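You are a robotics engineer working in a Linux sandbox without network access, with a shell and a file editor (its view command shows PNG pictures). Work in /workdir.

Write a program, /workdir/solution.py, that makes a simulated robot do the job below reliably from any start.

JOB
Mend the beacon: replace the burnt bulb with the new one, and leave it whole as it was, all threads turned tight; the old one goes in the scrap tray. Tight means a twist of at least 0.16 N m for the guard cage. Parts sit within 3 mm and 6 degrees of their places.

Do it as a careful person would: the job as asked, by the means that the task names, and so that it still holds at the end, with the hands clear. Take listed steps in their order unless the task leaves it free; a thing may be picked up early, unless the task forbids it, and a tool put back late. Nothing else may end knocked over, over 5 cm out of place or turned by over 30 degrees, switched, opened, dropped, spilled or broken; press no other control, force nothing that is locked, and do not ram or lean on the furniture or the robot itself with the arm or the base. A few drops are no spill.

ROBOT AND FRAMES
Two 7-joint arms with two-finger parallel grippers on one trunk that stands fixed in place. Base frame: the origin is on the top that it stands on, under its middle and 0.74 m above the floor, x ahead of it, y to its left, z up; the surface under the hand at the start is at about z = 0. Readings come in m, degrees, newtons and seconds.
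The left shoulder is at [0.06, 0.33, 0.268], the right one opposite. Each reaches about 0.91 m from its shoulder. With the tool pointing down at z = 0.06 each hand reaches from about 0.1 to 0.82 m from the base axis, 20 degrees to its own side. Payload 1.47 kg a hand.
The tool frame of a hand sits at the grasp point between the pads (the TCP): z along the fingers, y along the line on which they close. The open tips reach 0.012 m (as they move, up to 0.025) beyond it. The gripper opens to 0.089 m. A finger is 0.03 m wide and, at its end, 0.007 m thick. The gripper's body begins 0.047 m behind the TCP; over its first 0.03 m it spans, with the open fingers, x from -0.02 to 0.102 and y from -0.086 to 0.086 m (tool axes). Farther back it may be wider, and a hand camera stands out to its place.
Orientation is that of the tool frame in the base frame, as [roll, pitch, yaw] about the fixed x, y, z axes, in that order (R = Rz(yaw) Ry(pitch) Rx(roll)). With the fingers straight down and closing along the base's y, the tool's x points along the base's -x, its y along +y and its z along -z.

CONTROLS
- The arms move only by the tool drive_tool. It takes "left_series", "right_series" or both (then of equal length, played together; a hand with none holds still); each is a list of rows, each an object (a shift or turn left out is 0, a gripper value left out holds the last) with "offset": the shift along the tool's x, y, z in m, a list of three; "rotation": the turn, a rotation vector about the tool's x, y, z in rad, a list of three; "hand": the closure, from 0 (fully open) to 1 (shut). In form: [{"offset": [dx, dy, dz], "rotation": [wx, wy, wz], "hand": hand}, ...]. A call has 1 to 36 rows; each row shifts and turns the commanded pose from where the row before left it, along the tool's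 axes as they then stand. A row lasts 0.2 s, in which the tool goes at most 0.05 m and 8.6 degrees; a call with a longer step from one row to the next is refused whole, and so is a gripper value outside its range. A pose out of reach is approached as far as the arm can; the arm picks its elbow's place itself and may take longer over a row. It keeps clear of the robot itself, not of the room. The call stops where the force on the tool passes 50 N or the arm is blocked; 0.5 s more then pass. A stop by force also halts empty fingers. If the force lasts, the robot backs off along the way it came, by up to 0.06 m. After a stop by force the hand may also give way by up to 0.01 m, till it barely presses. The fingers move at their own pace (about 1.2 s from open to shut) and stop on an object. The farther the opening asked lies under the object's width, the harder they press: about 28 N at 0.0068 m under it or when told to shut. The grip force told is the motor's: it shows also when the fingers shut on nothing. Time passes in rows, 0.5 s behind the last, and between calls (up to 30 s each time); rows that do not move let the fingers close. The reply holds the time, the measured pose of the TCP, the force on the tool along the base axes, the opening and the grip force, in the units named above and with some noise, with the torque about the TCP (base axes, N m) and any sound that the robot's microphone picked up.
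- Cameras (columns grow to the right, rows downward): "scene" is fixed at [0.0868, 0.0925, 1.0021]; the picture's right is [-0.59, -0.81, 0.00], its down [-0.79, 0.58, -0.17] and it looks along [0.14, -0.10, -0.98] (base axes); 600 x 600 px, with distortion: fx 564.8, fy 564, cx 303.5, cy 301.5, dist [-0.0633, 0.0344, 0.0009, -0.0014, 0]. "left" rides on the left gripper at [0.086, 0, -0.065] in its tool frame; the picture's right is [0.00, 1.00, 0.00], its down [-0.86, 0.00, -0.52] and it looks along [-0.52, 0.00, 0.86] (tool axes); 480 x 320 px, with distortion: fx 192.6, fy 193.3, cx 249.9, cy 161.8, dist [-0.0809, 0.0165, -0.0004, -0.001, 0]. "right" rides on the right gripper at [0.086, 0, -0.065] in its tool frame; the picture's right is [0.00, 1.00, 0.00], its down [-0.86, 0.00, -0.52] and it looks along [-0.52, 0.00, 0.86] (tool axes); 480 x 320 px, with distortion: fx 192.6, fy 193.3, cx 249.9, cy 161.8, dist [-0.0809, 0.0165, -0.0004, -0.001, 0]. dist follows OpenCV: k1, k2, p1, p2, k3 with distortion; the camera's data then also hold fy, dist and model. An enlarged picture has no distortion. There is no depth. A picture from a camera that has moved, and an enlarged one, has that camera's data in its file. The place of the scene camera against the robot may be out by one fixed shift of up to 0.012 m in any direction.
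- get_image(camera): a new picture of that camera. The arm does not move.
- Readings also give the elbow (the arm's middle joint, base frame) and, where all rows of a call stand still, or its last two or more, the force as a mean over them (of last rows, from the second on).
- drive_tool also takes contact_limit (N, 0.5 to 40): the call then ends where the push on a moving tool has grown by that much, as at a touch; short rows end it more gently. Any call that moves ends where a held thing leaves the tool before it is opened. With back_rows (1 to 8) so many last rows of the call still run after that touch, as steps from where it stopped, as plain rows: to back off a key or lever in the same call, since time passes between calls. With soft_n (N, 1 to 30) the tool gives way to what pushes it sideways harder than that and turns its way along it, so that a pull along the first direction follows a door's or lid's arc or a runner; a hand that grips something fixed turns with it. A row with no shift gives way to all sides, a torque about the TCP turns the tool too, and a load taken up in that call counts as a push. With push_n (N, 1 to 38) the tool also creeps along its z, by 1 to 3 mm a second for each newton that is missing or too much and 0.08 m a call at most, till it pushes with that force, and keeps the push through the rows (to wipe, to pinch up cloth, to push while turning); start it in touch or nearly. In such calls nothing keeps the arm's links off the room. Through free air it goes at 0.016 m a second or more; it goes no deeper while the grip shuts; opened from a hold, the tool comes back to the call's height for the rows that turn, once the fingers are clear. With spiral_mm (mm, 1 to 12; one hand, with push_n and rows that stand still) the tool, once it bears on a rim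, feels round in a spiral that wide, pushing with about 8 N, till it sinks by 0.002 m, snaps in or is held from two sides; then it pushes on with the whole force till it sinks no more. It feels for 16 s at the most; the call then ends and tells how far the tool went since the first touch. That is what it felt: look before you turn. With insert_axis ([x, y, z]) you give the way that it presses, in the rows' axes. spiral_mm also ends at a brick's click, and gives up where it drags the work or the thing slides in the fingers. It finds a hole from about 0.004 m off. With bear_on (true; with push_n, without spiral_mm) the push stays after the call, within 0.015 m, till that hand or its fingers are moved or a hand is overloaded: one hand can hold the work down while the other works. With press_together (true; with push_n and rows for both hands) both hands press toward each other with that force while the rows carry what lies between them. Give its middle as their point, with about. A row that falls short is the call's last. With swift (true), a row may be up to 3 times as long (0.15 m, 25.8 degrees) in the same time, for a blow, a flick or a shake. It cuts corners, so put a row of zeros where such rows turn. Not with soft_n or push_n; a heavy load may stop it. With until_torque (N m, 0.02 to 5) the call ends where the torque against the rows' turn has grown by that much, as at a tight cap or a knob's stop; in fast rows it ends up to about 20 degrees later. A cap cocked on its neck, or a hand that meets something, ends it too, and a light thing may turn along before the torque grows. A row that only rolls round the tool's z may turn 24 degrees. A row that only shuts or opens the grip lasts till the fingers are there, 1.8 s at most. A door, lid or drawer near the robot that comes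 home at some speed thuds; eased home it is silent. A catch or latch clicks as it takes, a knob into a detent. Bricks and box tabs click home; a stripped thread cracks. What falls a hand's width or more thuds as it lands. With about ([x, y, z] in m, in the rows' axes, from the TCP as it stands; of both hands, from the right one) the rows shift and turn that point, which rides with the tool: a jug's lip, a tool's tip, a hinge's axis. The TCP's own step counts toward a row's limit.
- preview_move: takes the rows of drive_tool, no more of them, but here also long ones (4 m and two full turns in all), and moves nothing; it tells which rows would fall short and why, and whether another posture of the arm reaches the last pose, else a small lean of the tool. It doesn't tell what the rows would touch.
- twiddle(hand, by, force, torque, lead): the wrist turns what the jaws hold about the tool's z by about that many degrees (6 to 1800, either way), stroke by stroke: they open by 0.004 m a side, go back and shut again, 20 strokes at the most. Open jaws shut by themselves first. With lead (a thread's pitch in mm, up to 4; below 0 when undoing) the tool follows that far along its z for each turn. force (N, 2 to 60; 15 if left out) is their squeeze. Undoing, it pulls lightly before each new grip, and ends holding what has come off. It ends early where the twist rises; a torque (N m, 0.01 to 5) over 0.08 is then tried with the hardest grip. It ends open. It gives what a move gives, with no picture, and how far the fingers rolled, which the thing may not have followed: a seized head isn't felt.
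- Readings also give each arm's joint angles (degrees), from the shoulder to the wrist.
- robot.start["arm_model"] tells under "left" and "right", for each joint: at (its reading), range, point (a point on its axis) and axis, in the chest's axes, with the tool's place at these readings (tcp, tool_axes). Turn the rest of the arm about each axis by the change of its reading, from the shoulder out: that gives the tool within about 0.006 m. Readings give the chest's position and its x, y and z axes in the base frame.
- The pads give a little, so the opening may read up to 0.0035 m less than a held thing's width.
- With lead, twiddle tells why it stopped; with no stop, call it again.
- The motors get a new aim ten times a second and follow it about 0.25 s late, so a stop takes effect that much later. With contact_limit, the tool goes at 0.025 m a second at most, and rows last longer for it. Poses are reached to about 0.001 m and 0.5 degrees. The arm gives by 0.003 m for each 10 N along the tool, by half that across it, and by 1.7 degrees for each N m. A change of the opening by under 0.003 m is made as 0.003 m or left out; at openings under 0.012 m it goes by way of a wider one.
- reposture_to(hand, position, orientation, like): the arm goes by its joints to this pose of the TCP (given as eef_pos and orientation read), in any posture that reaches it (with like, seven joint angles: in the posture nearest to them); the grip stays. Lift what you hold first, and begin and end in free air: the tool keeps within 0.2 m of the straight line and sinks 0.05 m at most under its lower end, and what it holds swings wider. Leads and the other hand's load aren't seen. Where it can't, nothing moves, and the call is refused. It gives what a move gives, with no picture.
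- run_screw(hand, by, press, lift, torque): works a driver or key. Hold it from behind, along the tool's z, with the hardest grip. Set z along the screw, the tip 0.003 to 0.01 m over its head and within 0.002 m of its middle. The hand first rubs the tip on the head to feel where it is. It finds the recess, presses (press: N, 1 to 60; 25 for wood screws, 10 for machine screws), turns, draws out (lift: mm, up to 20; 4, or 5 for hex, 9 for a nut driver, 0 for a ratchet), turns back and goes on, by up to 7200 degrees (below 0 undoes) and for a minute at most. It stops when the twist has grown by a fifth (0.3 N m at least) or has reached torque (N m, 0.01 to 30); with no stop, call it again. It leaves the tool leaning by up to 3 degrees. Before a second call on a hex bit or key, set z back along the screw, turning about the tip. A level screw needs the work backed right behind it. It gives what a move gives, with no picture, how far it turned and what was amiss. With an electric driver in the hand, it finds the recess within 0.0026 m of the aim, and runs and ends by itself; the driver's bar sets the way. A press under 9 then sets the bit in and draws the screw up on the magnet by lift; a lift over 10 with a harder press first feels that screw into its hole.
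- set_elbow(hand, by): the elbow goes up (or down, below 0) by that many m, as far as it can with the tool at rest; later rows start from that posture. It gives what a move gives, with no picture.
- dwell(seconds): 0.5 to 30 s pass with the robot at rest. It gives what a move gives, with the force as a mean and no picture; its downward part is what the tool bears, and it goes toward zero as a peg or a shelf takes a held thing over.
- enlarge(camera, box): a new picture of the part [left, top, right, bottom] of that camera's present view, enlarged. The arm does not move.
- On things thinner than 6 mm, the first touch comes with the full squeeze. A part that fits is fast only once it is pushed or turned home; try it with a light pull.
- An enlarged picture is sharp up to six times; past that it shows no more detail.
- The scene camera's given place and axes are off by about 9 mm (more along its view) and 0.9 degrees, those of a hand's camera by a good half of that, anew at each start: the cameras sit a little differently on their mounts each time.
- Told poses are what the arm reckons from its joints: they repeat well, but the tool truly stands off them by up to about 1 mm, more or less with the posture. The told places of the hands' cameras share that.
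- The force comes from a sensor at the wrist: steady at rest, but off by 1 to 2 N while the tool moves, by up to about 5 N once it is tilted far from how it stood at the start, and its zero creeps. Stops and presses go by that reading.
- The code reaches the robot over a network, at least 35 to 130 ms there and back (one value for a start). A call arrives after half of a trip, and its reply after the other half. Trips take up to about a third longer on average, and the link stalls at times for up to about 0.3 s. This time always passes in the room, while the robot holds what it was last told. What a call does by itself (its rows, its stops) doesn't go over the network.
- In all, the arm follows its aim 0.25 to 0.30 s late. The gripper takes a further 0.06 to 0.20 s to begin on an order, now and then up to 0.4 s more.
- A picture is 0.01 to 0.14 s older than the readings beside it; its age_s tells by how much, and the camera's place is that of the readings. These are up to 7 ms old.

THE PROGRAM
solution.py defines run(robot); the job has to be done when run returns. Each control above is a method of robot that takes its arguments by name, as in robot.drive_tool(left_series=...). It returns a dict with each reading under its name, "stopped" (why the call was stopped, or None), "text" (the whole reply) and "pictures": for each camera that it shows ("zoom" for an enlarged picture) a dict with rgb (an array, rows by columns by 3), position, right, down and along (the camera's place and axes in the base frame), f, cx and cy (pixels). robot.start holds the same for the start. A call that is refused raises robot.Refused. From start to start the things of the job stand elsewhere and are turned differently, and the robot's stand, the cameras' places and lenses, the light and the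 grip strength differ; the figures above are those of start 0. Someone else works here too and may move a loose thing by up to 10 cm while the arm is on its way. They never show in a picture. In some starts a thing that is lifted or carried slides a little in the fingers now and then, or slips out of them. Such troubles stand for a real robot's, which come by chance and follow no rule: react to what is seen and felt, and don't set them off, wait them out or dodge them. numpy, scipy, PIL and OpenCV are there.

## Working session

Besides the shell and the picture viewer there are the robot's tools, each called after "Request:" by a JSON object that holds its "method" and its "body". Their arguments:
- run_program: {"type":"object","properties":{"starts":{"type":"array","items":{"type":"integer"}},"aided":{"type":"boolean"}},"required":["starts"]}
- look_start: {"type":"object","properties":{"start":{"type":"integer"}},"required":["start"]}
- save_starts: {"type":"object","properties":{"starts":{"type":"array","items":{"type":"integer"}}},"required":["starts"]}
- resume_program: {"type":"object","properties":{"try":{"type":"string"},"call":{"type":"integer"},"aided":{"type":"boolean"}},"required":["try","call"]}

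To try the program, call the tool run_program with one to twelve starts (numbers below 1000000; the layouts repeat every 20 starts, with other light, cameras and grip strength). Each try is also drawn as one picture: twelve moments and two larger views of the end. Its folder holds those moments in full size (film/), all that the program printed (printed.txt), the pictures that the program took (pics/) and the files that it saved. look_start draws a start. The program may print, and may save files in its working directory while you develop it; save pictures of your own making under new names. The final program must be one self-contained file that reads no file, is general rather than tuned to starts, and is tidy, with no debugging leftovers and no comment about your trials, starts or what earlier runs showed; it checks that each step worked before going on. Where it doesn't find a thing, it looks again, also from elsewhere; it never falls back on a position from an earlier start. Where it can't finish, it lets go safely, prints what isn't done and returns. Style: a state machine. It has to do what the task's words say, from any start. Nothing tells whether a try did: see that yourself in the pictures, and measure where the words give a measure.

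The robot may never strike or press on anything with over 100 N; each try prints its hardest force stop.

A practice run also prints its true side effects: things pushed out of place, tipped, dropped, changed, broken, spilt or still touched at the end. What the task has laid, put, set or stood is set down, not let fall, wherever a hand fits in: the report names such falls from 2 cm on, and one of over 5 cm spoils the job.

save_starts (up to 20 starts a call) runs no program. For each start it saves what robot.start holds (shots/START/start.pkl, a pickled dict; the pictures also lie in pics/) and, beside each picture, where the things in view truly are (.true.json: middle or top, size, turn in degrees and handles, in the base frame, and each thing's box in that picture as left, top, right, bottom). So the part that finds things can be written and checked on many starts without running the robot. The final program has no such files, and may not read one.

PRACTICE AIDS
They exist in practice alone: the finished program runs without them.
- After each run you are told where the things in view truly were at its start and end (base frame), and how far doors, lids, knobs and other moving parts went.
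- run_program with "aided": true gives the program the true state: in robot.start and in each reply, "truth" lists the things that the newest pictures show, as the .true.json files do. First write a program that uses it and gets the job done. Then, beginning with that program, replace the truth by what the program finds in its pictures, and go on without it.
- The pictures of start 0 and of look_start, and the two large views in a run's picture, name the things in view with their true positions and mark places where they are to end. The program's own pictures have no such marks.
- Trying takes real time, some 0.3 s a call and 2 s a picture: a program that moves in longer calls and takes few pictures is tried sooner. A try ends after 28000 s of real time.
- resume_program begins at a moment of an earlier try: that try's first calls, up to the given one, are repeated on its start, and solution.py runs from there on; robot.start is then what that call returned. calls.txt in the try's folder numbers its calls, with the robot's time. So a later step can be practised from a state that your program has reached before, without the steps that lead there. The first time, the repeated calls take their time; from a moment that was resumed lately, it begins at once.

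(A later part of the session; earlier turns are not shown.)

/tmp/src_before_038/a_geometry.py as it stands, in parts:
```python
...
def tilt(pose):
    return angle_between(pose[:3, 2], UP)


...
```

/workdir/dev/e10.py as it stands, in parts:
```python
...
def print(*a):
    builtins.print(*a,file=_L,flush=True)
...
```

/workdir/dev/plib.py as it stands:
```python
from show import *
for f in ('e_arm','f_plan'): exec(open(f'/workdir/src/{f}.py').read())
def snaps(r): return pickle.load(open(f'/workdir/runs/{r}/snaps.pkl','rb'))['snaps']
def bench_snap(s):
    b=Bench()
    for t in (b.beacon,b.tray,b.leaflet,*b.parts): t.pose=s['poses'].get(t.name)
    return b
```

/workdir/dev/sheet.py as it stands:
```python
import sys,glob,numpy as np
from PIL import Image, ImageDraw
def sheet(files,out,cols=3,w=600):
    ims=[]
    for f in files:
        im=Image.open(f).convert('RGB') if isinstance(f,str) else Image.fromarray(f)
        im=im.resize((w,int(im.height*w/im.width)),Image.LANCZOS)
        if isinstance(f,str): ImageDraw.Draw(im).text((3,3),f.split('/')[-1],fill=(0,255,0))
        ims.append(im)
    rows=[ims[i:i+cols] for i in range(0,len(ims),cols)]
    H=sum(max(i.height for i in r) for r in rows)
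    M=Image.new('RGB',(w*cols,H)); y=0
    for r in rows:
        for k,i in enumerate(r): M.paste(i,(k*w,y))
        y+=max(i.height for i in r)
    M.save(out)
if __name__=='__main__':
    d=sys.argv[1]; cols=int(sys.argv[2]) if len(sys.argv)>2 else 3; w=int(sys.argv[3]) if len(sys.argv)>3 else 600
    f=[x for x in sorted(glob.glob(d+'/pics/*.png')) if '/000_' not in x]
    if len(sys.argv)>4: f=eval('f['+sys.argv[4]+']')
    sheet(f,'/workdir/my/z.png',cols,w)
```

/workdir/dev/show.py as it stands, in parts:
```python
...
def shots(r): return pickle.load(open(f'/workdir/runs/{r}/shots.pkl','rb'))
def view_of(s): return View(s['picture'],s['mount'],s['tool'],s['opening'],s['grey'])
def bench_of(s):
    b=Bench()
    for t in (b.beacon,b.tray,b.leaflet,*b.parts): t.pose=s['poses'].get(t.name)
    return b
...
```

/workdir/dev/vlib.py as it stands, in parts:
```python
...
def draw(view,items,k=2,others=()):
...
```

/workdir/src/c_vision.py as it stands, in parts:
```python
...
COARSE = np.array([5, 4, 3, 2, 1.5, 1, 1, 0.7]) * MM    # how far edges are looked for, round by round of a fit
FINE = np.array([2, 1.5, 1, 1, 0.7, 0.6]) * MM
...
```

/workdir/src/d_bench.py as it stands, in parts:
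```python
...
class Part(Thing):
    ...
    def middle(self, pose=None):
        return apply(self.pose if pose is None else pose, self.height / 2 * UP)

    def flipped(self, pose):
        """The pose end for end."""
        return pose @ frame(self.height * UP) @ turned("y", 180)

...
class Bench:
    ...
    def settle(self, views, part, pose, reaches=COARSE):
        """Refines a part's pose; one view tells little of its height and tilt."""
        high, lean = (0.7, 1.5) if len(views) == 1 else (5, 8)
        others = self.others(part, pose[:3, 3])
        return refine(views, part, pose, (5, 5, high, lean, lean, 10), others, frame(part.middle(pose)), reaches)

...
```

```bash
cd /workdir; cat src/b_shapes.py src/c_vision.py; cat dev/show.py
```

```text
# ---------------------------------------------------------------- shapes

class Shape:
    """What shows of a thing and what room it takes, given in mm in its own frame."""

    def __init__(self, spacing):
        self.spacing = spacing
        self.creases, self.walls, self.wires = np.zeros((0, 6)), np.zeros((0, 6)), np.zeros((0, 7))
        self.patches, self.cloud = np.zeros((0, 3)), np.zeros((0, 3))
        self.caps, self.solids = [], []

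    def _samples(self, corners):
        corners, samples = np.array(corners, float), []
        for a, b in zip(corners, corners[1:]):
            n = max(1, round(np.linalg.norm(b - a) / self.spacing))
            samples += [np.r_[(a + (b - a) * (k + 0.5) / n) * MM, unit(b - a)] for k in range(n)]
        return np.array(samples)

    def path(self, corners):
        self.creases = np.vstack([self.creases, self._samples(corners)])

    def ring(self, radius, z, centre=(0, 0), sides=None):
        """A level circle, or a polygon with a side across x and this radius to its corners."""
        sides = sides or max(16, round(2 * np.pi * radius / self.spacing))
        angles = (np.arange(sides + 1) + 0.5) * 2 * np.pi / sides
        self.path([(centre[0] + radius * np.cos(a), centre[1] + radius * np.sin(a), z) for a in angles])

    def rectangle(self, x, y, z):
        self.path([(x, y, z), (-x, y, z), (-x, -y, z), (x, -y, z), (x, y, z)])

    def wire(self, corners, radius):
        samples = self._samples(corners)
        self.wires = np.vstack([self.wires, np.c_[samples, np.full(len(samples), radius * MM)]])

    def wall(self, radius, low, high):
        """A cylinder whose outline shows."""
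        self.walls = np.vstack([self.walls, self._samples([(radius, 0, low), (radius, 0, high)])])

    def cap(self, radius, low, high):
        """The upper half of a spheroid whose outline shows."""
        self.caps.append((np.array([radius, radius, high - low]) * MM, low * MM * UP))

    def solid(self, profile, bore=-1.0):
        """A turned body, as (radius, z) upward, which hides what is behind it."""
        self.solids.append((np.array(profile, float) * MM, bore * MM))

    def paint(self, *points):
        """Points that show the thing's colour."""
        self.patches = np.vstack([self.patches, np.vstack(points) * MM])

    def fill(self, *points):
        """Points on the bounds of the room that the thing takes."""
        self.cloud = np.vstack([self.cloud, np.vstack(points) * MM])

    def envelope(self, profile):
        for (r0, z0), (r1, z1) in zip(profile, profile[1:]):
            for s in between(0, 1, 3 / np.hypot(r1 - r0, z1 - z0)):
                self.fill(circle(r0 + s * (r1 - r0), z0 + s * (z1 - z0), 3))

    def slab(self, x, y, z):
        self.fill(grid(between(-x, x, 2.5), between(-y, y, 2.5), [z]))

    def hides(self, points, eye, depth=0.1):
        """Which of the points the solids hide from the eye."""
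        steps = np.r_[1 * MM, 2 * MM, np.arange(3 * MM, depth, 3 * MM)]
        rays = points[:, None] + steps[:, None] * unit(eye - points)[:, None]
        radius, z = np.hypot(rays[..., 0], rays[..., 1]), rays[..., 2]
        hidden = np.zeros(len(points), bool)
        for profile, bore in self.solids:
            outer = np.interp(z, profile[:, 1], profile[:, 0], left=0, right=0)
            hidden |= ((radius < outer - 0.3 * MM) & (radius > bore + 0.3 * MM)).any(axis=1)
        return hidden

    def edges(self, eye):
        """Points and directions of the edges and outlines, as they stand to the eye."""
        found = [self.creases]
        across = unit(np.cross(self.wires[:, 3:6], eye - self.wires[:, :3])) * self.wires[:, 6:]
        walls = self.walls[self.walls[:, 0] < np.hypot(*eye[:2])]
        for side in (-1, 1):
            found.append(np.c_[self.wires[:, :3] + side * across, self.wires[:, 3:6]])
            a = np.arctan2(eye[1], eye[0]) + side * np.arccos(walls[:, 0] / np.hypot(*eye[:2]))
            found.append(np.c_[walls[:, 0] * np.cos(a), walls[:, 0] * np.sin(a), walls[:, 2:]])
        for radii, centre in self.caps:
            toward = (eye - centre) / radii
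            share = min(1 / (toward @ toward), 0.9)
            u = unit(np.cross(toward, UP + 1e-6))
            v, a = np.cross(unit(toward), u), np.radians(np.arange(0, 360, 4))[:, None]
            rim = share * toward + np.sqrt(1 - share) * (np.cos(a) * u + np.sin(a) * v)
            found.append(np.c_[centre + rim * radii, unit((np.cos(a) * v - np.sin(a) * u) * radii)][rim[:, 2] > 0])
        return np.hsplit(np.vstack(found), 2)


def beacon_shape():
    shape = Shape(3.0)
    shape.rectangle(94.8, 65, 5.5)
    for side in (-1, 1):
        shape.ring(8, 9, (side * 82, 52))
        shape.ring(8, 9, (side * 82, -52))
        shape.path([(side * x, y, 15) for x, y in ((54, -13.6), (73.8, -13.6), (73.8, 13.6), (54, 13.6))])
        shape.ring(6.1, 21.7, (side * 62, 0), sides=6)
        shape.fill(circle(7, 13, 3) + (side * 82, 52, 0), circle(7, 13, 3) + (side * 82, -52, 0))
    shape.ring(29, 69.5)
    shape.ring(26, 69.5)
    shape.solid([(54, 0), (54, 38), (49, 48), (43, 57.5)])
    shape.solid([(29, 57), (29, 69.2)], bore=26)
    shape.paint(circle(48, 51, 12))
    shape.slab(95, 65, 6)
    shape.slab(74, 14, 22)
    shape.slab(14, 72, 40)
    shape.envelope([(56, 0), (55, 40), (43, 58), (29, 58), (29, 70), (0, 70)])
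    return shape


def cage_shape():
    shape = Shape(2.0)
    for radius, z in ((34, 0), (34, 15.3), (29.3, 0), (29.3, 15.3), (16.3, 77), (14.8, 96)):
        shape.ring(radius, z)
    shape.wall(34, 0, 15.3)
    shape.wall(16.3, 77, 94)
    for angle in range(0, 360, 60):
        shape.wire(apply(turned("z", angle), [(31.7, 0, 17), (31.7, 0, 62), (25.9, 0, 74), (17, 0, 77.4)]), 1.6)
    shape.solid([(34, 0.3), (34, 15)], bore=29.3)
    shape.solid([(16.3, 77.3), (16.3, 94), (14.8, 95.7)])
    shape.paint(circle(16.5, 85, 6), circle(9, 96, 6))
    shape.envelope([(34, 0), (34, 62), (27, 76), (16, 80), (16, 96), (0, 96)])
    return shape


def dome_shape():
    shape = Shape(2.0)
    shape.ring(25.3, 0)
    shape.ring(23.2, 0)
    shape.wall(25.8, 0, 57)
    shape.cap(25.1, 58, 75.3)
    shape.solid([(25.2, 0.1), (25.2, 55), (23, 62), (17.5, 68), (9, 72)])
    shape.paint(circle(25.4, 25, 12), circle(25.4, 45, 12), circle(18, 69, 12))
    shape.envelope([(26, 0), (26, 60), (18, 70), (0, 75)])
    return shape


def collar_shape():
    shape = Shape(2.0)
    for radius, z in ((20.5, 0.4), (14.4, 0), (19.7, 26), (13.4, 26)):
        shape.ring(radius, z)
    shape.wall(20.4, 1, 25)
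    shape.solid([(20.2, 0.6), (20.2, 25.4)], bore=13.6)
    shape.paint(circle(17, 0, 8), circle(20.5, 16, 8), circle(17, 26, 8))
    shape.envelope([(20.5, 0), (20.5, 26), (0, 26)])
    return shape


def bulb_shape():
    shape = Shape(1.5)
    for radius, z in ((17.4, 0.2), (18.4, 4.8), (4.9, 58.6)):
        shape.ring(radius, z)
    shape.ring(12.7, 14.4, sides=6)
    shape.ring(12.5, 57.3, sides=6)
    for angle in range(0, 360, 60):
        shape.path(apply(turned("z", angle + 30), [(12.5, 0, 14.4), (12.5, 0, 56)]))
        for z in (21.7, 31.7, 41.7, 51.7):
            chip = [(11.3, 3.1 * a, z + 3.3 * b) for a, b in ((-1, -1), (1, -1), (1, 1), (-1, 1), (-1, -1))]
            shape.path(apply(turned("z", angle), chip))
    shape.solid([(17.2, 0.5), (18.3, 4.5)])
    shape.solid([(11, 3), (11, 57.3)])
    shape.paint(circle(11.6, 27, 5), circle(11.6, 37, 5), circle(11.6, 47, 5), circle(8, 58, 8))
    shape.envelope([(19, 0), (19, 5), (12.5, 5), (12.5, 58), (0, 58)])
    return shape


def tray_shape():
    shape = Shape(4.0)
    shape.rectangle(74.5, 59.5, 29)
    shape.paint(grid([-50, -25, 0, 25, 50], [-35, 0, 35], [4]))
    shape.slab(72, 57, 4)
    for side in (-1, 1):
        shape.fill(grid([side * 72, side * 75], between(-60, 60, 2.5), [30]),
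                   grid(between(-75, 75, 2.5), [side * 57, side * 60], [30]))
    return shape


def leaflet_shape():
    """An easel that faces its own -y."""
    shape = Shape(8.0)
    foot, head = np.array([0, -94, 1]), np.array([0, 53, 265])
    width = np.array([211, 0, 0])
    shape.path([head - width, foot - width, foot + width, head + width])
    shape.paint([foot + a * width + b * (head - foot) for a, b in grid(span(0.9, 0.15), [0.08, 0.3, 0.5])])
    shape.fill([foot + a * width + b * (head - foot) for a, b in grid(span(1, 0.0125), between(0, 1, 0.02))])
    shape.fill(grid(between(-210, 210, 2.5), between(53, 97, 2.5), [265]))
    return shape


# ---------------------------------------------------------------- vision

PLAIN, SURE, LIKELY = 0.63, 0.5, 0.3                    # likenesses: beyond doubt, good enough, worth a closer look
COARSE = np.array([5, 4, 3, 2, 1.5, 1, 1, 0.7]) * MM    # how far edges are looked for, round by round of a fit
FINE = np.array([2, 1.5, 1, 1, 0.7, 0.6]) * MM
HELD = 0.01                                             # the spread of what a fit may not change

COLOURS = {                                             # red, green and blue are shares of the table's grey
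    "orange": lambda r, g, b: (r - b > 0.45 * r) & (g - b > 0.2 * r),
    "red": lambda r, g, b: (r - g > 0.3 * r + 0.05) & (g - b < 0.2 * r),
    "blue": lambda r, g, b: b - r > 0.35 * b + 0.03,
    "light": lambda r, g, b: (r > 1.1) & (g > 0.95) & (r > 0.9 * b),
    "paper": lambda r, g, b: (r > 1.3) & (g > 1.2) & (b > 1.05),
    "dark": lambda r, g, b: (g < 0.72) & (b < 0.65) & (r - g < 0.5),
    "steel": lambda r, g, b: (r < 1.15 * b) & (r > 0.55 * b) & (g > 0.3),
}


def finger_reach(opening):
    """How far the tips stand beyond the TCP; their links swing as they close."""
    return np.sqrt(0.055 ** 2 - (opening / 2 - 0.009) ** 2) - 0.030


def finger_boxes(opening):
    """Corners (low, high) of boxes round the fingers and the palm, in the tool frame."""
    half, tip = opening / 2, finger_reach(opening)
    boxes = [((-0.025, -0.086, -0.08), (0.022, 0.086, -0.046))]
    for depth, outer, top, bottom in ((0.0155, half + 0.008, tip - 0.012, tip),
                                      (0.016, half + 0.017, tip - 0.036, tip - 0.012),
                                      (0.02, half + 0.03, tip - 0.05, tip - 0.036),
                                      (0.02, half + 0.045, -0.046, tip - 0.05)):
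        boxes.append(((-depth, half, top), (depth, outer, bottom)))
        boxes.append(((-depth, -outer, top), (depth, -half, bottom)))
    return np.array(boxes)


def camera_pose(picture):
    return frame(picture["position"], np.column_stack([picture[axis] for axis in ("right", "down", "along")]))


class View:
    """An undistorted picture from a hand's camera; mount is the correction to that camera's told place."""

    def __init__(self, picture, mount, tool, opening, grey=None):
        self.told, self.mount, self.tool = camera_pose(picture), mount, tool
        self.focal, self.centre = float(picture["f"]), np.array([picture["cx"], picture["cy"]])
        self.size, self.slack = np.array(picture["rgb"].shape[1::-1]), 1.0     # an edge is true to `slack` pixels
        self.hand_depth = self._hand_depth(opening)
        self.rgb = cv2.GaussianBlur(picture["rgb"].astype(np.float32), (0, 0), 0.9)
        self._find_edges(self.rgb, 180 / (cv2.GaussianBlur(self.rgb, (0, 0), 10) + 50))
        self.grey = np.median(self.rgb[np.isinf(self.hand_depth)], axis=0) if grey is None else grey
        self.colours = {name: test(*np.moveaxis(self.rgb / self.grey, 2, 0)) for name, test in COLOURS.items()}

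    @property
    def pose(self):
        return self.told @ self.mount

    def _rays(self, pixels):
        return np.concatenate([(pixels - self.centre) / self.focal, np.ones_like(pixels[..., :1])], -1)

    def _hand_depth(self, opening):
        """For each pixel, the depth at which the hand blocks the view."""
        camera = inverse(self.tool) @ self.pose
        pixels = np.dstack(np.meshgrid(*(np.arange(0.5, n, 2) for n in self.size)))
        rays = self._rays(pixels) @ camera[:3, :3].T
        depth = np.full(rays.shape[:2], np.inf, np.float32)
        for box in finger_boxes(opening):
            cuts = (box - camera[:3, 3])[:, None, None] / np.where(rays == 0, 1e-9, rays)
            enter, leave = cuts.min(axis=0).max(axis=-1), cuts.max(axis=0).min(axis=-1)
            depth = np.where((0 < enter) & (enter < leave), np.minimum(depth, enter), depth)
        return cv2.erode(cv2.resize(depth, tuple(self.size.tolist()), interpolation=cv2.INTER_NEAREST), np.ones((3, 3)))

    def _find_edges(self, image, gain=1):
        """Keeps the gradients and, for each of eight directions, the distance to the nearest edge with that normal."""
        self.gradients = [gain * cv2.Sobel(image, cv2.CV_32F, *order, scale=1 / 8) for order in ((1, 0), (0, 1))]
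        self.faintest = max(2.0, 3.2 * np.percentile(np.linalg.norm(np.dstack(self.gradients), axis=2), 25))
        channel = np.hypot(*self.gradients).argmax(axis=2)[..., None]
        dx, dy = (np.take_along_axis(g, channel, 2)[..., 0] for g in self.gradients)
        edges = cv2.Canny((dx * 32).astype(np.int16), (dy * 32).astype(np.int16),
                          24 * self.faintest, 40 * self.faintest, L2gradient=True) > 0
        normal = np.degrees(np.arctan2(dy, dx))
        self.edge_distances = np.array([
            cv2.distanceTransform((~edges | (np.abs(wrap(normal - 22.5 * k, 180)) > 22)).astype(np.uint8),
                                  cv2.DIST_L2, 3) for k in range(8)])

    def silhouettes(self, colour):
        """This view reduced to the filled outlines of what has the colour."""
        mask = cv2.morphologyEx(self.colours[colour].astype(np.uint8), cv2.MORPH_CLOSE, np.ones((5, 5)))
        contours = cv2.findContours(mask, cv2.RETR_EXTERNAL, cv2.CHAIN_APPROX_SIMPLE)[0]
        view = copy.copy(self)
        view.hand_depth = cv2.erode(self.hand_depth, np.ones((25, 25)))
        filled = cv2.drawContours(np.zeros_like(self.rgb), contours, -1, (100, 100, 100), cv2.FILLED)
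        view._find_edges(cv2.GaussianBlur(cv2.drawContours(filled, contours, -1, (25, 25, 25)), (0, 0), 0.9))
        view.slack = 2.0
        return view

    def pixels(self, points):
        """Pixels of points given in the camera's frame."""
        return self.centre + self.focal * points[..., :2] / np.maximum(points[..., 2:], 1e-3)

    def project(self, points):
        return self.pixels(apply(inverse(self.pose), points))

    def pixel_size(self, point):
        return np.linalg.norm(point - self.pose[:3, 3]) / self.focal

    def locate(self, points, shifts=np.zeros(3)):
        """Rows and columns of the points after each shift, and which are in the picture and not behind the hand."""
        camera = inverse(self.pose)
        x, y, depth = map(np.add.outer, np.float32(shifts @ camera[:3, :3].T).T, np.float32(apply(camera, points)).T)
        scale, (width, height) = self.focal / np.maximum(depth, 1e-3), self.size.tolist()
        u = np.clip(x * scale + float(self.centre[0] + 0.5), 0, width - 1).astype(int)
        v = np.clip(y * scale + float(self.centre[1] + 0.5), 0, height - 1).astype(int)
        return v, u, (u > 2) & (v > 2) & (u < width - 3) & (v < height - 3) & (depth < self.hand_depth[v, u])

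    def unhidden(self, points, shape, pose, others):
        """Which own-frame points of a shape neither it nor one of the other (shape, pose) pairs hides."""
        eye = self.pose[:3, 3]
        shown = ~shape.hides(points, apply(inverse(pose), eye))
        for other, place in others:
            shown &= ~other.hides(apply(inverse(place) @ pose, points), apply(inverse(place), eye), 0.18)
        return shown

    def outline(self, shape, pose, others=(), thinning=1):
        """The shape's unhidden edges at this pose: own-frame points, their pixels and their normals."""
        points, directions = (a[::thinning] for a in shape.edges(apply(inverse(pose), self.pose[:3, 3])))
        shown = self.unhidden(points, shape, pose, others)
        points, directions = points[shown], directions[shown]
        pixels = self.project(apply(pose, points))
        along = self.project(apply(pose, points + 1e-4 * directions)) - pixels
        return points, pixels, unit(along[:, ::-1] * [1, -1])

    def match(self, shape, pose, others, reach):
        """For each edge point in sight: the point, its pixel and normal, and the nearest edge's offset and weight."""
        points, pixels, normals = self.outline(shape, pose, others)
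        seen = self.locate(apply(pose, points))[2]
        points, pixels, normals = points[seen], pixels[seen], normals[seen]
        if not seen.any():
            return points, pixels, normals, np.zeros(0), np.zeros(0)
        steps = span(reach + 1, 0.5)
        line = (pixels[:, None] + steps[:, None] * normals[:, None]).astype(np.float32)
        dx, dy = (cv2.remap(g, line[..., 0], line[..., 1], cv2.INTER_LINEAR) for g in self.gradients)
        nx, ny = normals[:, 0, None, None], normals[:, 1, None, None]
        across, along = np.linalg.norm(dx * nx + dy * ny, axis=2), np.linalg.norm(dx * ny - dy * nx, axis=2)
        before, here, after = across[:, :-2], across[:, 1:-1], across[:, 2:]
        peak = (here >= before) & (here > after) & (here > self.faintest) & (here > 2 * along[:, 1:-1])
        weight = peak * here / (here + 3 * self.faintest)
        best = np.arange(len(pixels)), (weight * np.exp(-(steps[1:-1] / reach) ** 2)).argmax(axis=1)
        curvature = np.minimum(before[best] - 2 * here[best] + after[best], -1e-6)
        offset = steps[1:-1][best[1]] + np.clip(0.25 * (before[best] - after[best]) / curvature, -0.5, 0.5)
        return points, pixels, normals, offset, weight[best]

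    def coloured(self, thing, pose, shifts, others):
        """For each shift, how well the thing's place has its colour, from 0 to 1."""
        if thing.colour is None:
            return np.ones(len(shifts))
        patches = thing.shape.patches[self.unhidden(thing.shape.patches, thing.shape, pose, others)]
        v, u, seen = self.locate(apply(pose, patches), shifts)
        share = (self.colours[thing.colour][v, u] & seen).sum(axis=1) / np.maximum(seen.sum(axis=1), 3)
        return np.minimum(1, share / 0.55)

    def likeness(self, thing, pose, others=()):
        """How well the picture shows the thing at this pose, from 0 to 1."""
        reach = max(self.slack, 0.5 * MM / self.pixel_size(pose[:3, 3]))
        *_, offset, weight = self.match(thing.shape, pose, others, reach)
        edges = np.sum((weight > 0) & (np.abs(offset) < reach)) / max(len(offset), 40)
        return edges * self.coloured(thing, pose, np.zeros((1, 3)), others)[0]

    def rough_likeness(self, thing, pose, shifts, tolerance, others):
        """A quick likeness for each of many shifts of one pose."""
        scores = self.coloured(thing, pose, shifts, others)
        likely = scores > 0.4
        if not likely.any():
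            return 0 * scores
        thinning = 1 + (len(thing.shape.creases) + 2 * len(thing.shape.wires)) // 170
        points, _, normals = self.outline(thing.shape, pose, others, thinning)
        bins = np.round(np.degrees(np.arctan2(normals[:, 1], normals[:, 0])) / 22.5).astype(int) % 8
        v, u, seen = self.locate(apply(pose, points), shifts[likely])
        reach = max(2.0, float(tolerance / self.pixel_size(pose[:3, 3])))
        hits = np.maximum(0, 1 - (self.edge_distances[bins, v, u] / reach) ** 2) * seen
        scores[likely] *= hits.sum(axis=1) / np.maximum(seen.sum(axis=1), max(0.5 * len(points), 20))
        return scores * likely


def scan(views, thing, poses, shifts, tolerance, others=()):
    """Tries every pose with every shift; gives (score, pose) of each pose's best shift."""
    results = []
    for pose in poses:
        scores = np.mean([view.rough_likeness(thing, pose, shifts, tolerance, others) for view in views], axis=0)
        results.append((scores.max(), shifted(pose, shifts[scores.argmax()])))
    return results


def best(results, count=1):
    return sorted(results, key=lambda result: -result[0])[:count]


def prefer(expected, unexpected):
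    """The best (likeness, pose); an unexpected one has to be clearly better."""
    return max([(likeness + 0.07, likeness, pose) for likeness, pose in expected]
               + [(likeness, likeness, pose) for likeness, pose in unexpected], key=lambda result: result[0])[1:]


def adjust(sights, spread, reaches):
    """Fits parameters x, expected within `spread` of zero, so that the edges of shapes meet those in pictures.

    Each sight is (view, shape, others, place); place(x) gives the shape's pose and the camera's mount.
    """
    x = np.zeros(len(spread))
    for reach in reaches:
        terms = []
        for view, shape, others, place in sights:
            pose, view.mount = place(x)
            size = view.pixel_size(pose[:3, 3])
            window = max(1.5 * view.slack, reach / size)
            points, pixels, normals, offset, weight = view.match(shape, pose, others, window)
            slopes = []
            for nudge in np.eye(len(x)) * 1e-5:
                moved, mount = place(x + nudge)
                slopes.append(((view.pixels(apply(inverse(view.told @ mount) @ moved, points)) - pixels)
                               * normals).sum(axis=1) / 1e-5)
            noise = 0.8 + 0.5 * MM / size
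            terms.append(np.c_[np.transpose(slopes), offset, weight / noise ** 2, np.full(len(offset), window)])
        terms = np.vstack(terms)
        slopes, (offset, weight, window) = terms[:, :-3], terms[:, -3:].T
        step = np.zeros(len(x))
        for _ in range(4):
            robust = weight / (1 + (2.5 * (offset - slopes @ step) / window) ** 2)
            step = np.linalg.solve(slopes.T @ (robust[:, None] * slopes) + np.diag(1 / np.square(spread)),
                                   slopes.T @ (robust * offset) - x / np.square(spread))
        x += step
    return x


def refine(views, thing, pose, spread, others=(), about=None, reaches=FINE):
    """Fits a pose that may shift (mm) and turn (degrees) by `spread` along the axes of the frame `about`.

    Gives (likeness, pose).
    """
    about = frame(pose[:3, 3]) if about is None else about
    spread = np.r_[np.multiply(spread[:3], MM), np.radians(spread[3:])]

    def fitted(start, reaches):
        local = inverse(about) @ start
        sights = [(view, thing.shape, others, lambda x, mount=view.mount: (about @ twist(x) @ local, mount))
                  for view in views]
        fit = about @ twist(adjust(sights, spread, reaches)) @ local
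        return np.mean([view.likeness(thing, fit, others) for view in views]), fit

    results = [fitted(pose, reaches)]
    if len(thing.shape.wires) and LIKELY < results[0][0] < PLAIN:       # a wire may have been met by its far side
        results += [fitted(results[0][1] @ turned("z", spin), FINE[2:]) for spin in (-6, 6)]
    return best(results)[0]
"""show.py RUN i j k ... : views with the overlay of what the program believed"""
from vlib import *
def shots(r): return pickle.load(open(f'/workdir/runs/{r}/shots.pkl','rb'))
def view_of(s): return View(s['picture'],s['mount'],s['tool'],s['opening'],s['grey'])
def bench_of(s):
    b=Bench()
    for t in (b.beacon,b.tray,b.leaflet,*b.parts): t.pose=s['poses'].get(t.name)
    return b
def part_of(b,n): return next(p for p in b.parts if p.name==n)
if __name__=='__main__':
    ims=[]; r=None
    for a in sys.argv[1:]:
        if '_' in a: r=a; S=shots(r); continue
        s=S[int(a)]; b=bench_of(s); v=view_of(s)
        items=[(t.shape,t.pose) for t in b.things()]
        if s['part'] and s['part'] not in s['poses'] and s['hold'] is not None and s['state'] in('lift','aim_off','lower'): items.append((part_of(b,s['part']).shape,s['tool']@s['hold']))
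        im=draw(v,items if os.environ.get('OV','1')=='1' else [],others=items)
        cv2.putText(im,f"{r} #{a} {s['state']}",(5,20),0,0.7,(0,255,0),2); ims.append(im)
    sheet(ims,'/workdir/my/z.png',2 if len(ims)<7 else 3,800 if len(ims)<7 else 600)
```

```bash
cd /workdir/dev; OV=0 python3 show.py 038_start103 24 46 47 48 56 59
```

```text
(no output)
```

View /workdir/my/z.png

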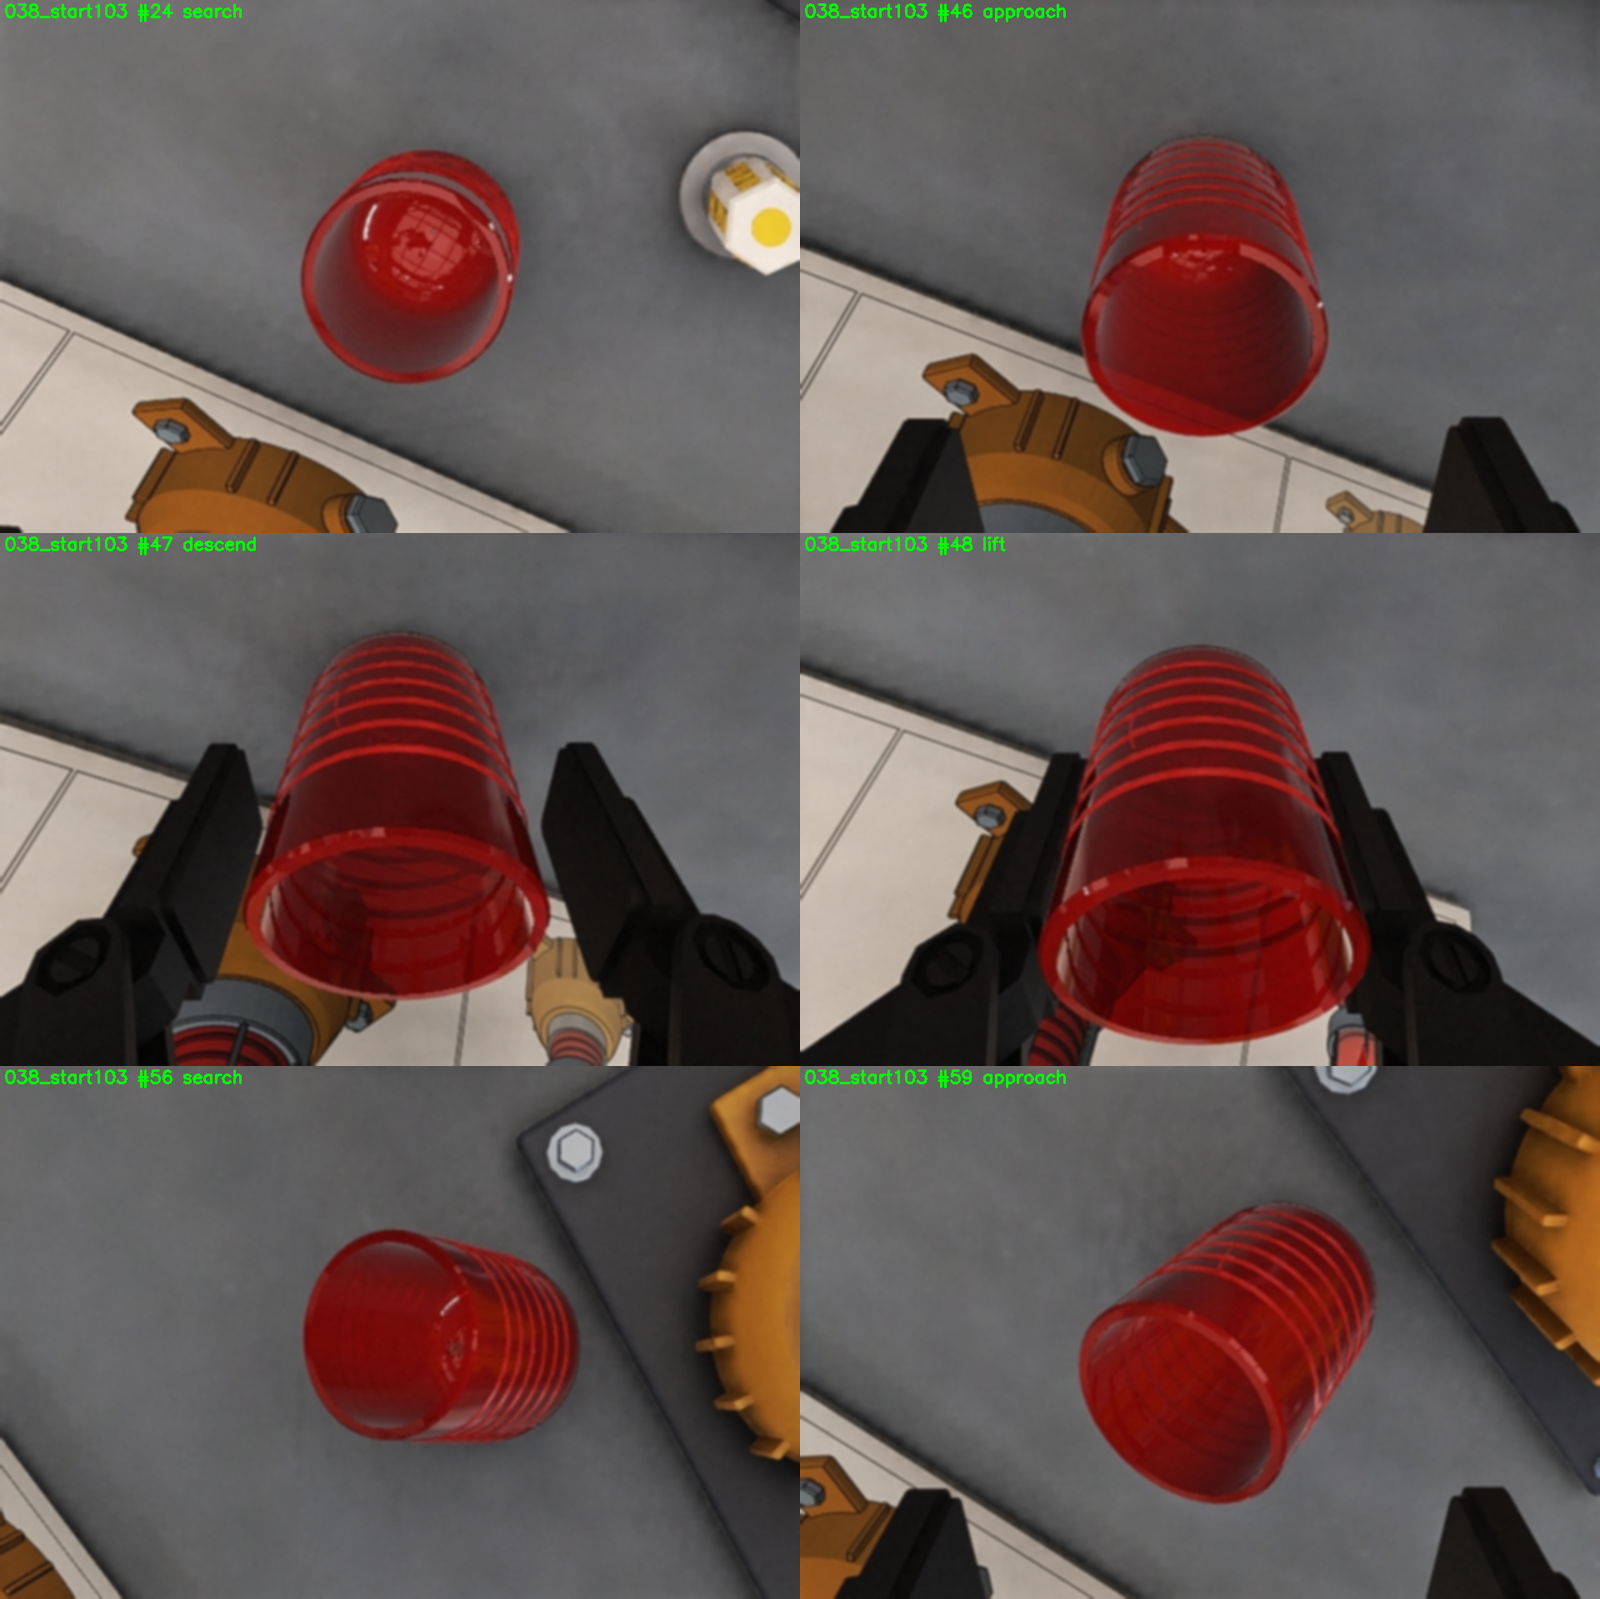

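```bash
cd /workdir/dev; cat vlib.py; cat flip.py; cat > t22.py <<'EOF'
from plib import *
S=shots('038_start103'); ims=[]
for k in (24,46,47,56,59,61):
    s=S[k]; b=bench_of(s); v=view_of(s); d=b.dome; t=s['truth']['beacon dome']; print(k,t)
    pose=d.pose if d.pose is not None else None
    up=b.settle([v],d,pose)
    fl=b.settle([v],d,d.flipped(up[1]),FINE); fl2=b.settle([v],d,d.flipped(up[1]),COARSE)
    print(k,[(round(q,2),(d.middle(p)*1000).round(1),round(tilt(p))) for q,p in (up,fl,fl2)])
    ims+= [draw(v,[(d.shape,up[1])],others=[]),draw(v,[(d.shape,fl2[1])],others=[])]
sheet(ims,'/workdir/my/z.png',4,480)
EOF
python3 t22.py
```

```text
import sys,pickle,glob,os,time
for f in ('a_geometry','b_shapes','c_vision','d_bench'): exec(open(f'/workdir/src/{f}.py').read())
np.set_printoptions(precision=2,suppress=True,linewidth=200)
from sheet import sheet
RUNS=['013_start1','013_start2']+[f'014_start{i}' for i in range(3,13)]
def load(d): return pickle.load(open(f'/workdir/runs/{d}/shots.pkl','rb'))
def mkview(s,mount=None,grey=None,h='left'):
    st=s['state']; p=list(s['pics'].values())[0]
    tool=frame(st[h+'_eef_pos'],Rotation.from_euler('xyz',st[h+'_orientation'],degrees=True).as_matrix())
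    return View(p,np.eye(4) if mount is None else mount,tool,st[h+'_gripper_width'],grey)
def truth(s): return {t['name']:t for t in s['truth'] if 'centre' in t}
def draw(view,items,k=2,others=()):
    im=cv2.resize(np.clip(view.rgb,0,255).astype(np.uint8),None,fx=k,fy=k,interpolation=cv2.INTER_CUBIC)
    for shape,pose in items:
        r=max(1.0,0.5*MM/view.pixel_size(pose[:3,3]))
        P,px,n,o,w=view.match(shape,pose,[a for a in others if a[0] is not shape],r)
        for q,ok in zip(px,(w>0)&(abs(o)<r)):
            cv2.circle(im,tuple(np.round(((q+0.5)*k-0.5)*8).astype(int).tolist()),9,(0,255,0) if ok else (255,0,255),-1,cv2.LINE_AA,3)
    return im
def _first(job, state):
    c = job.bench.collar
    c.pose = c.pose @ frame(c.height * UP) @ turned("y", 180)
    return state
24 {'name': 'beacon dome', 'centre': [0.459, -0.105, 0.037], 'size': [0.051, 0.051, 0.074], 'yaw': -104.0, 'tilt': 180, 'foot_top_z': [0.0, 0.074]}
24 [(np.float64(0.61), array([ 462.6, -105.1,   37.4]), 3), (np.float64(0.48), array([ 461.1, -104.6,   37.3]), 178), (np.float64(0.64), array([ 459.7, -104.2,   37.3]), 177)]
46 {'name': 'beacon dome', 'centre': [0.459, -0.105, 0.037], 'size': [0.051, 0.051, 0.074], 'yaw': -104.0, 'tilt': 180, 'foot_top_z': [0.0, 0.074]}
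46 [(np.float64(0.5), array([ 462.6, -103.2,   37.4]), 1), (np.float64(0.47), array([ 461.5, -103.5,   37. ]), 180), (np.float64(0.67), array([ 460.7, -103.9,   37. ]), 178)]
47 {'name': 'beacon dome', 'centre': [0.459, -0.105, 0.037], 'size': [0.051, 0.051, 0.074], 'yaw': -104.0, 'tilt': 180, 'foot_top_z': [0.0, 0.074]}
47 [(np.float64(0.57), array([ 463.3, -101.8,   37.3]), 1), (np.float64(0.47), array([ 462.7, -102. ,   36.1]), 179), (np.float64(0.84), array([ 460.1, -103.9,   36.1]), 180)]
56 {'name': 'beacon dome', 'centre': [0.398, -0.102, 0.037], 'size': [0.051, 0.051, 0.074], 'yaw': -137.0, 'tilt': 151, 'foot_top_z': [-0.01, 0.085]}
56 [(np.float64(0.43), array([ 408. , -110.5,   37.6]), 0), (np.float64(0.39), array([ 407.9, -110.4,   37.6]), 180), (np.float64(0.35), array([ 408.4, -108.2,   37.5]), 180)]
59 {'name': 'beacon dome', 'centre': [0.398, -0.102, 0.037], 'size': [0.051, 0.051, 0.074], 'yaw': -137.0, 'tilt': 151, 'foot_top_z': [-0.01, 0.085]}
59 [(np.float64(0.24), array([ 409.5, -105.4,   37.7]), 0), (np.float64(0.17), array([ 410. , -105.3,   37.7]), 179), (np.float64(0.3), array([ 405.2, -110.2,   37.5]), 179)]
61 {'name': 'beacon dome', 'centre': [0.398, -0.102, 0.037], 'size': [0.051, 0.051, 0.074], 'yaw': -137.0, 'tilt': 151, 'foot_top_z': [-0.01, 0.085]}
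61 [(np.float64(0.64), array([ 407.8, -107.7,   37.7]), 0), (np.float64(0.0), array([ 408.9, -108.4,   37.6]), 180), (np.float64(0.0), array([ 408.9, -108.4,   37.6]), 180)]
```

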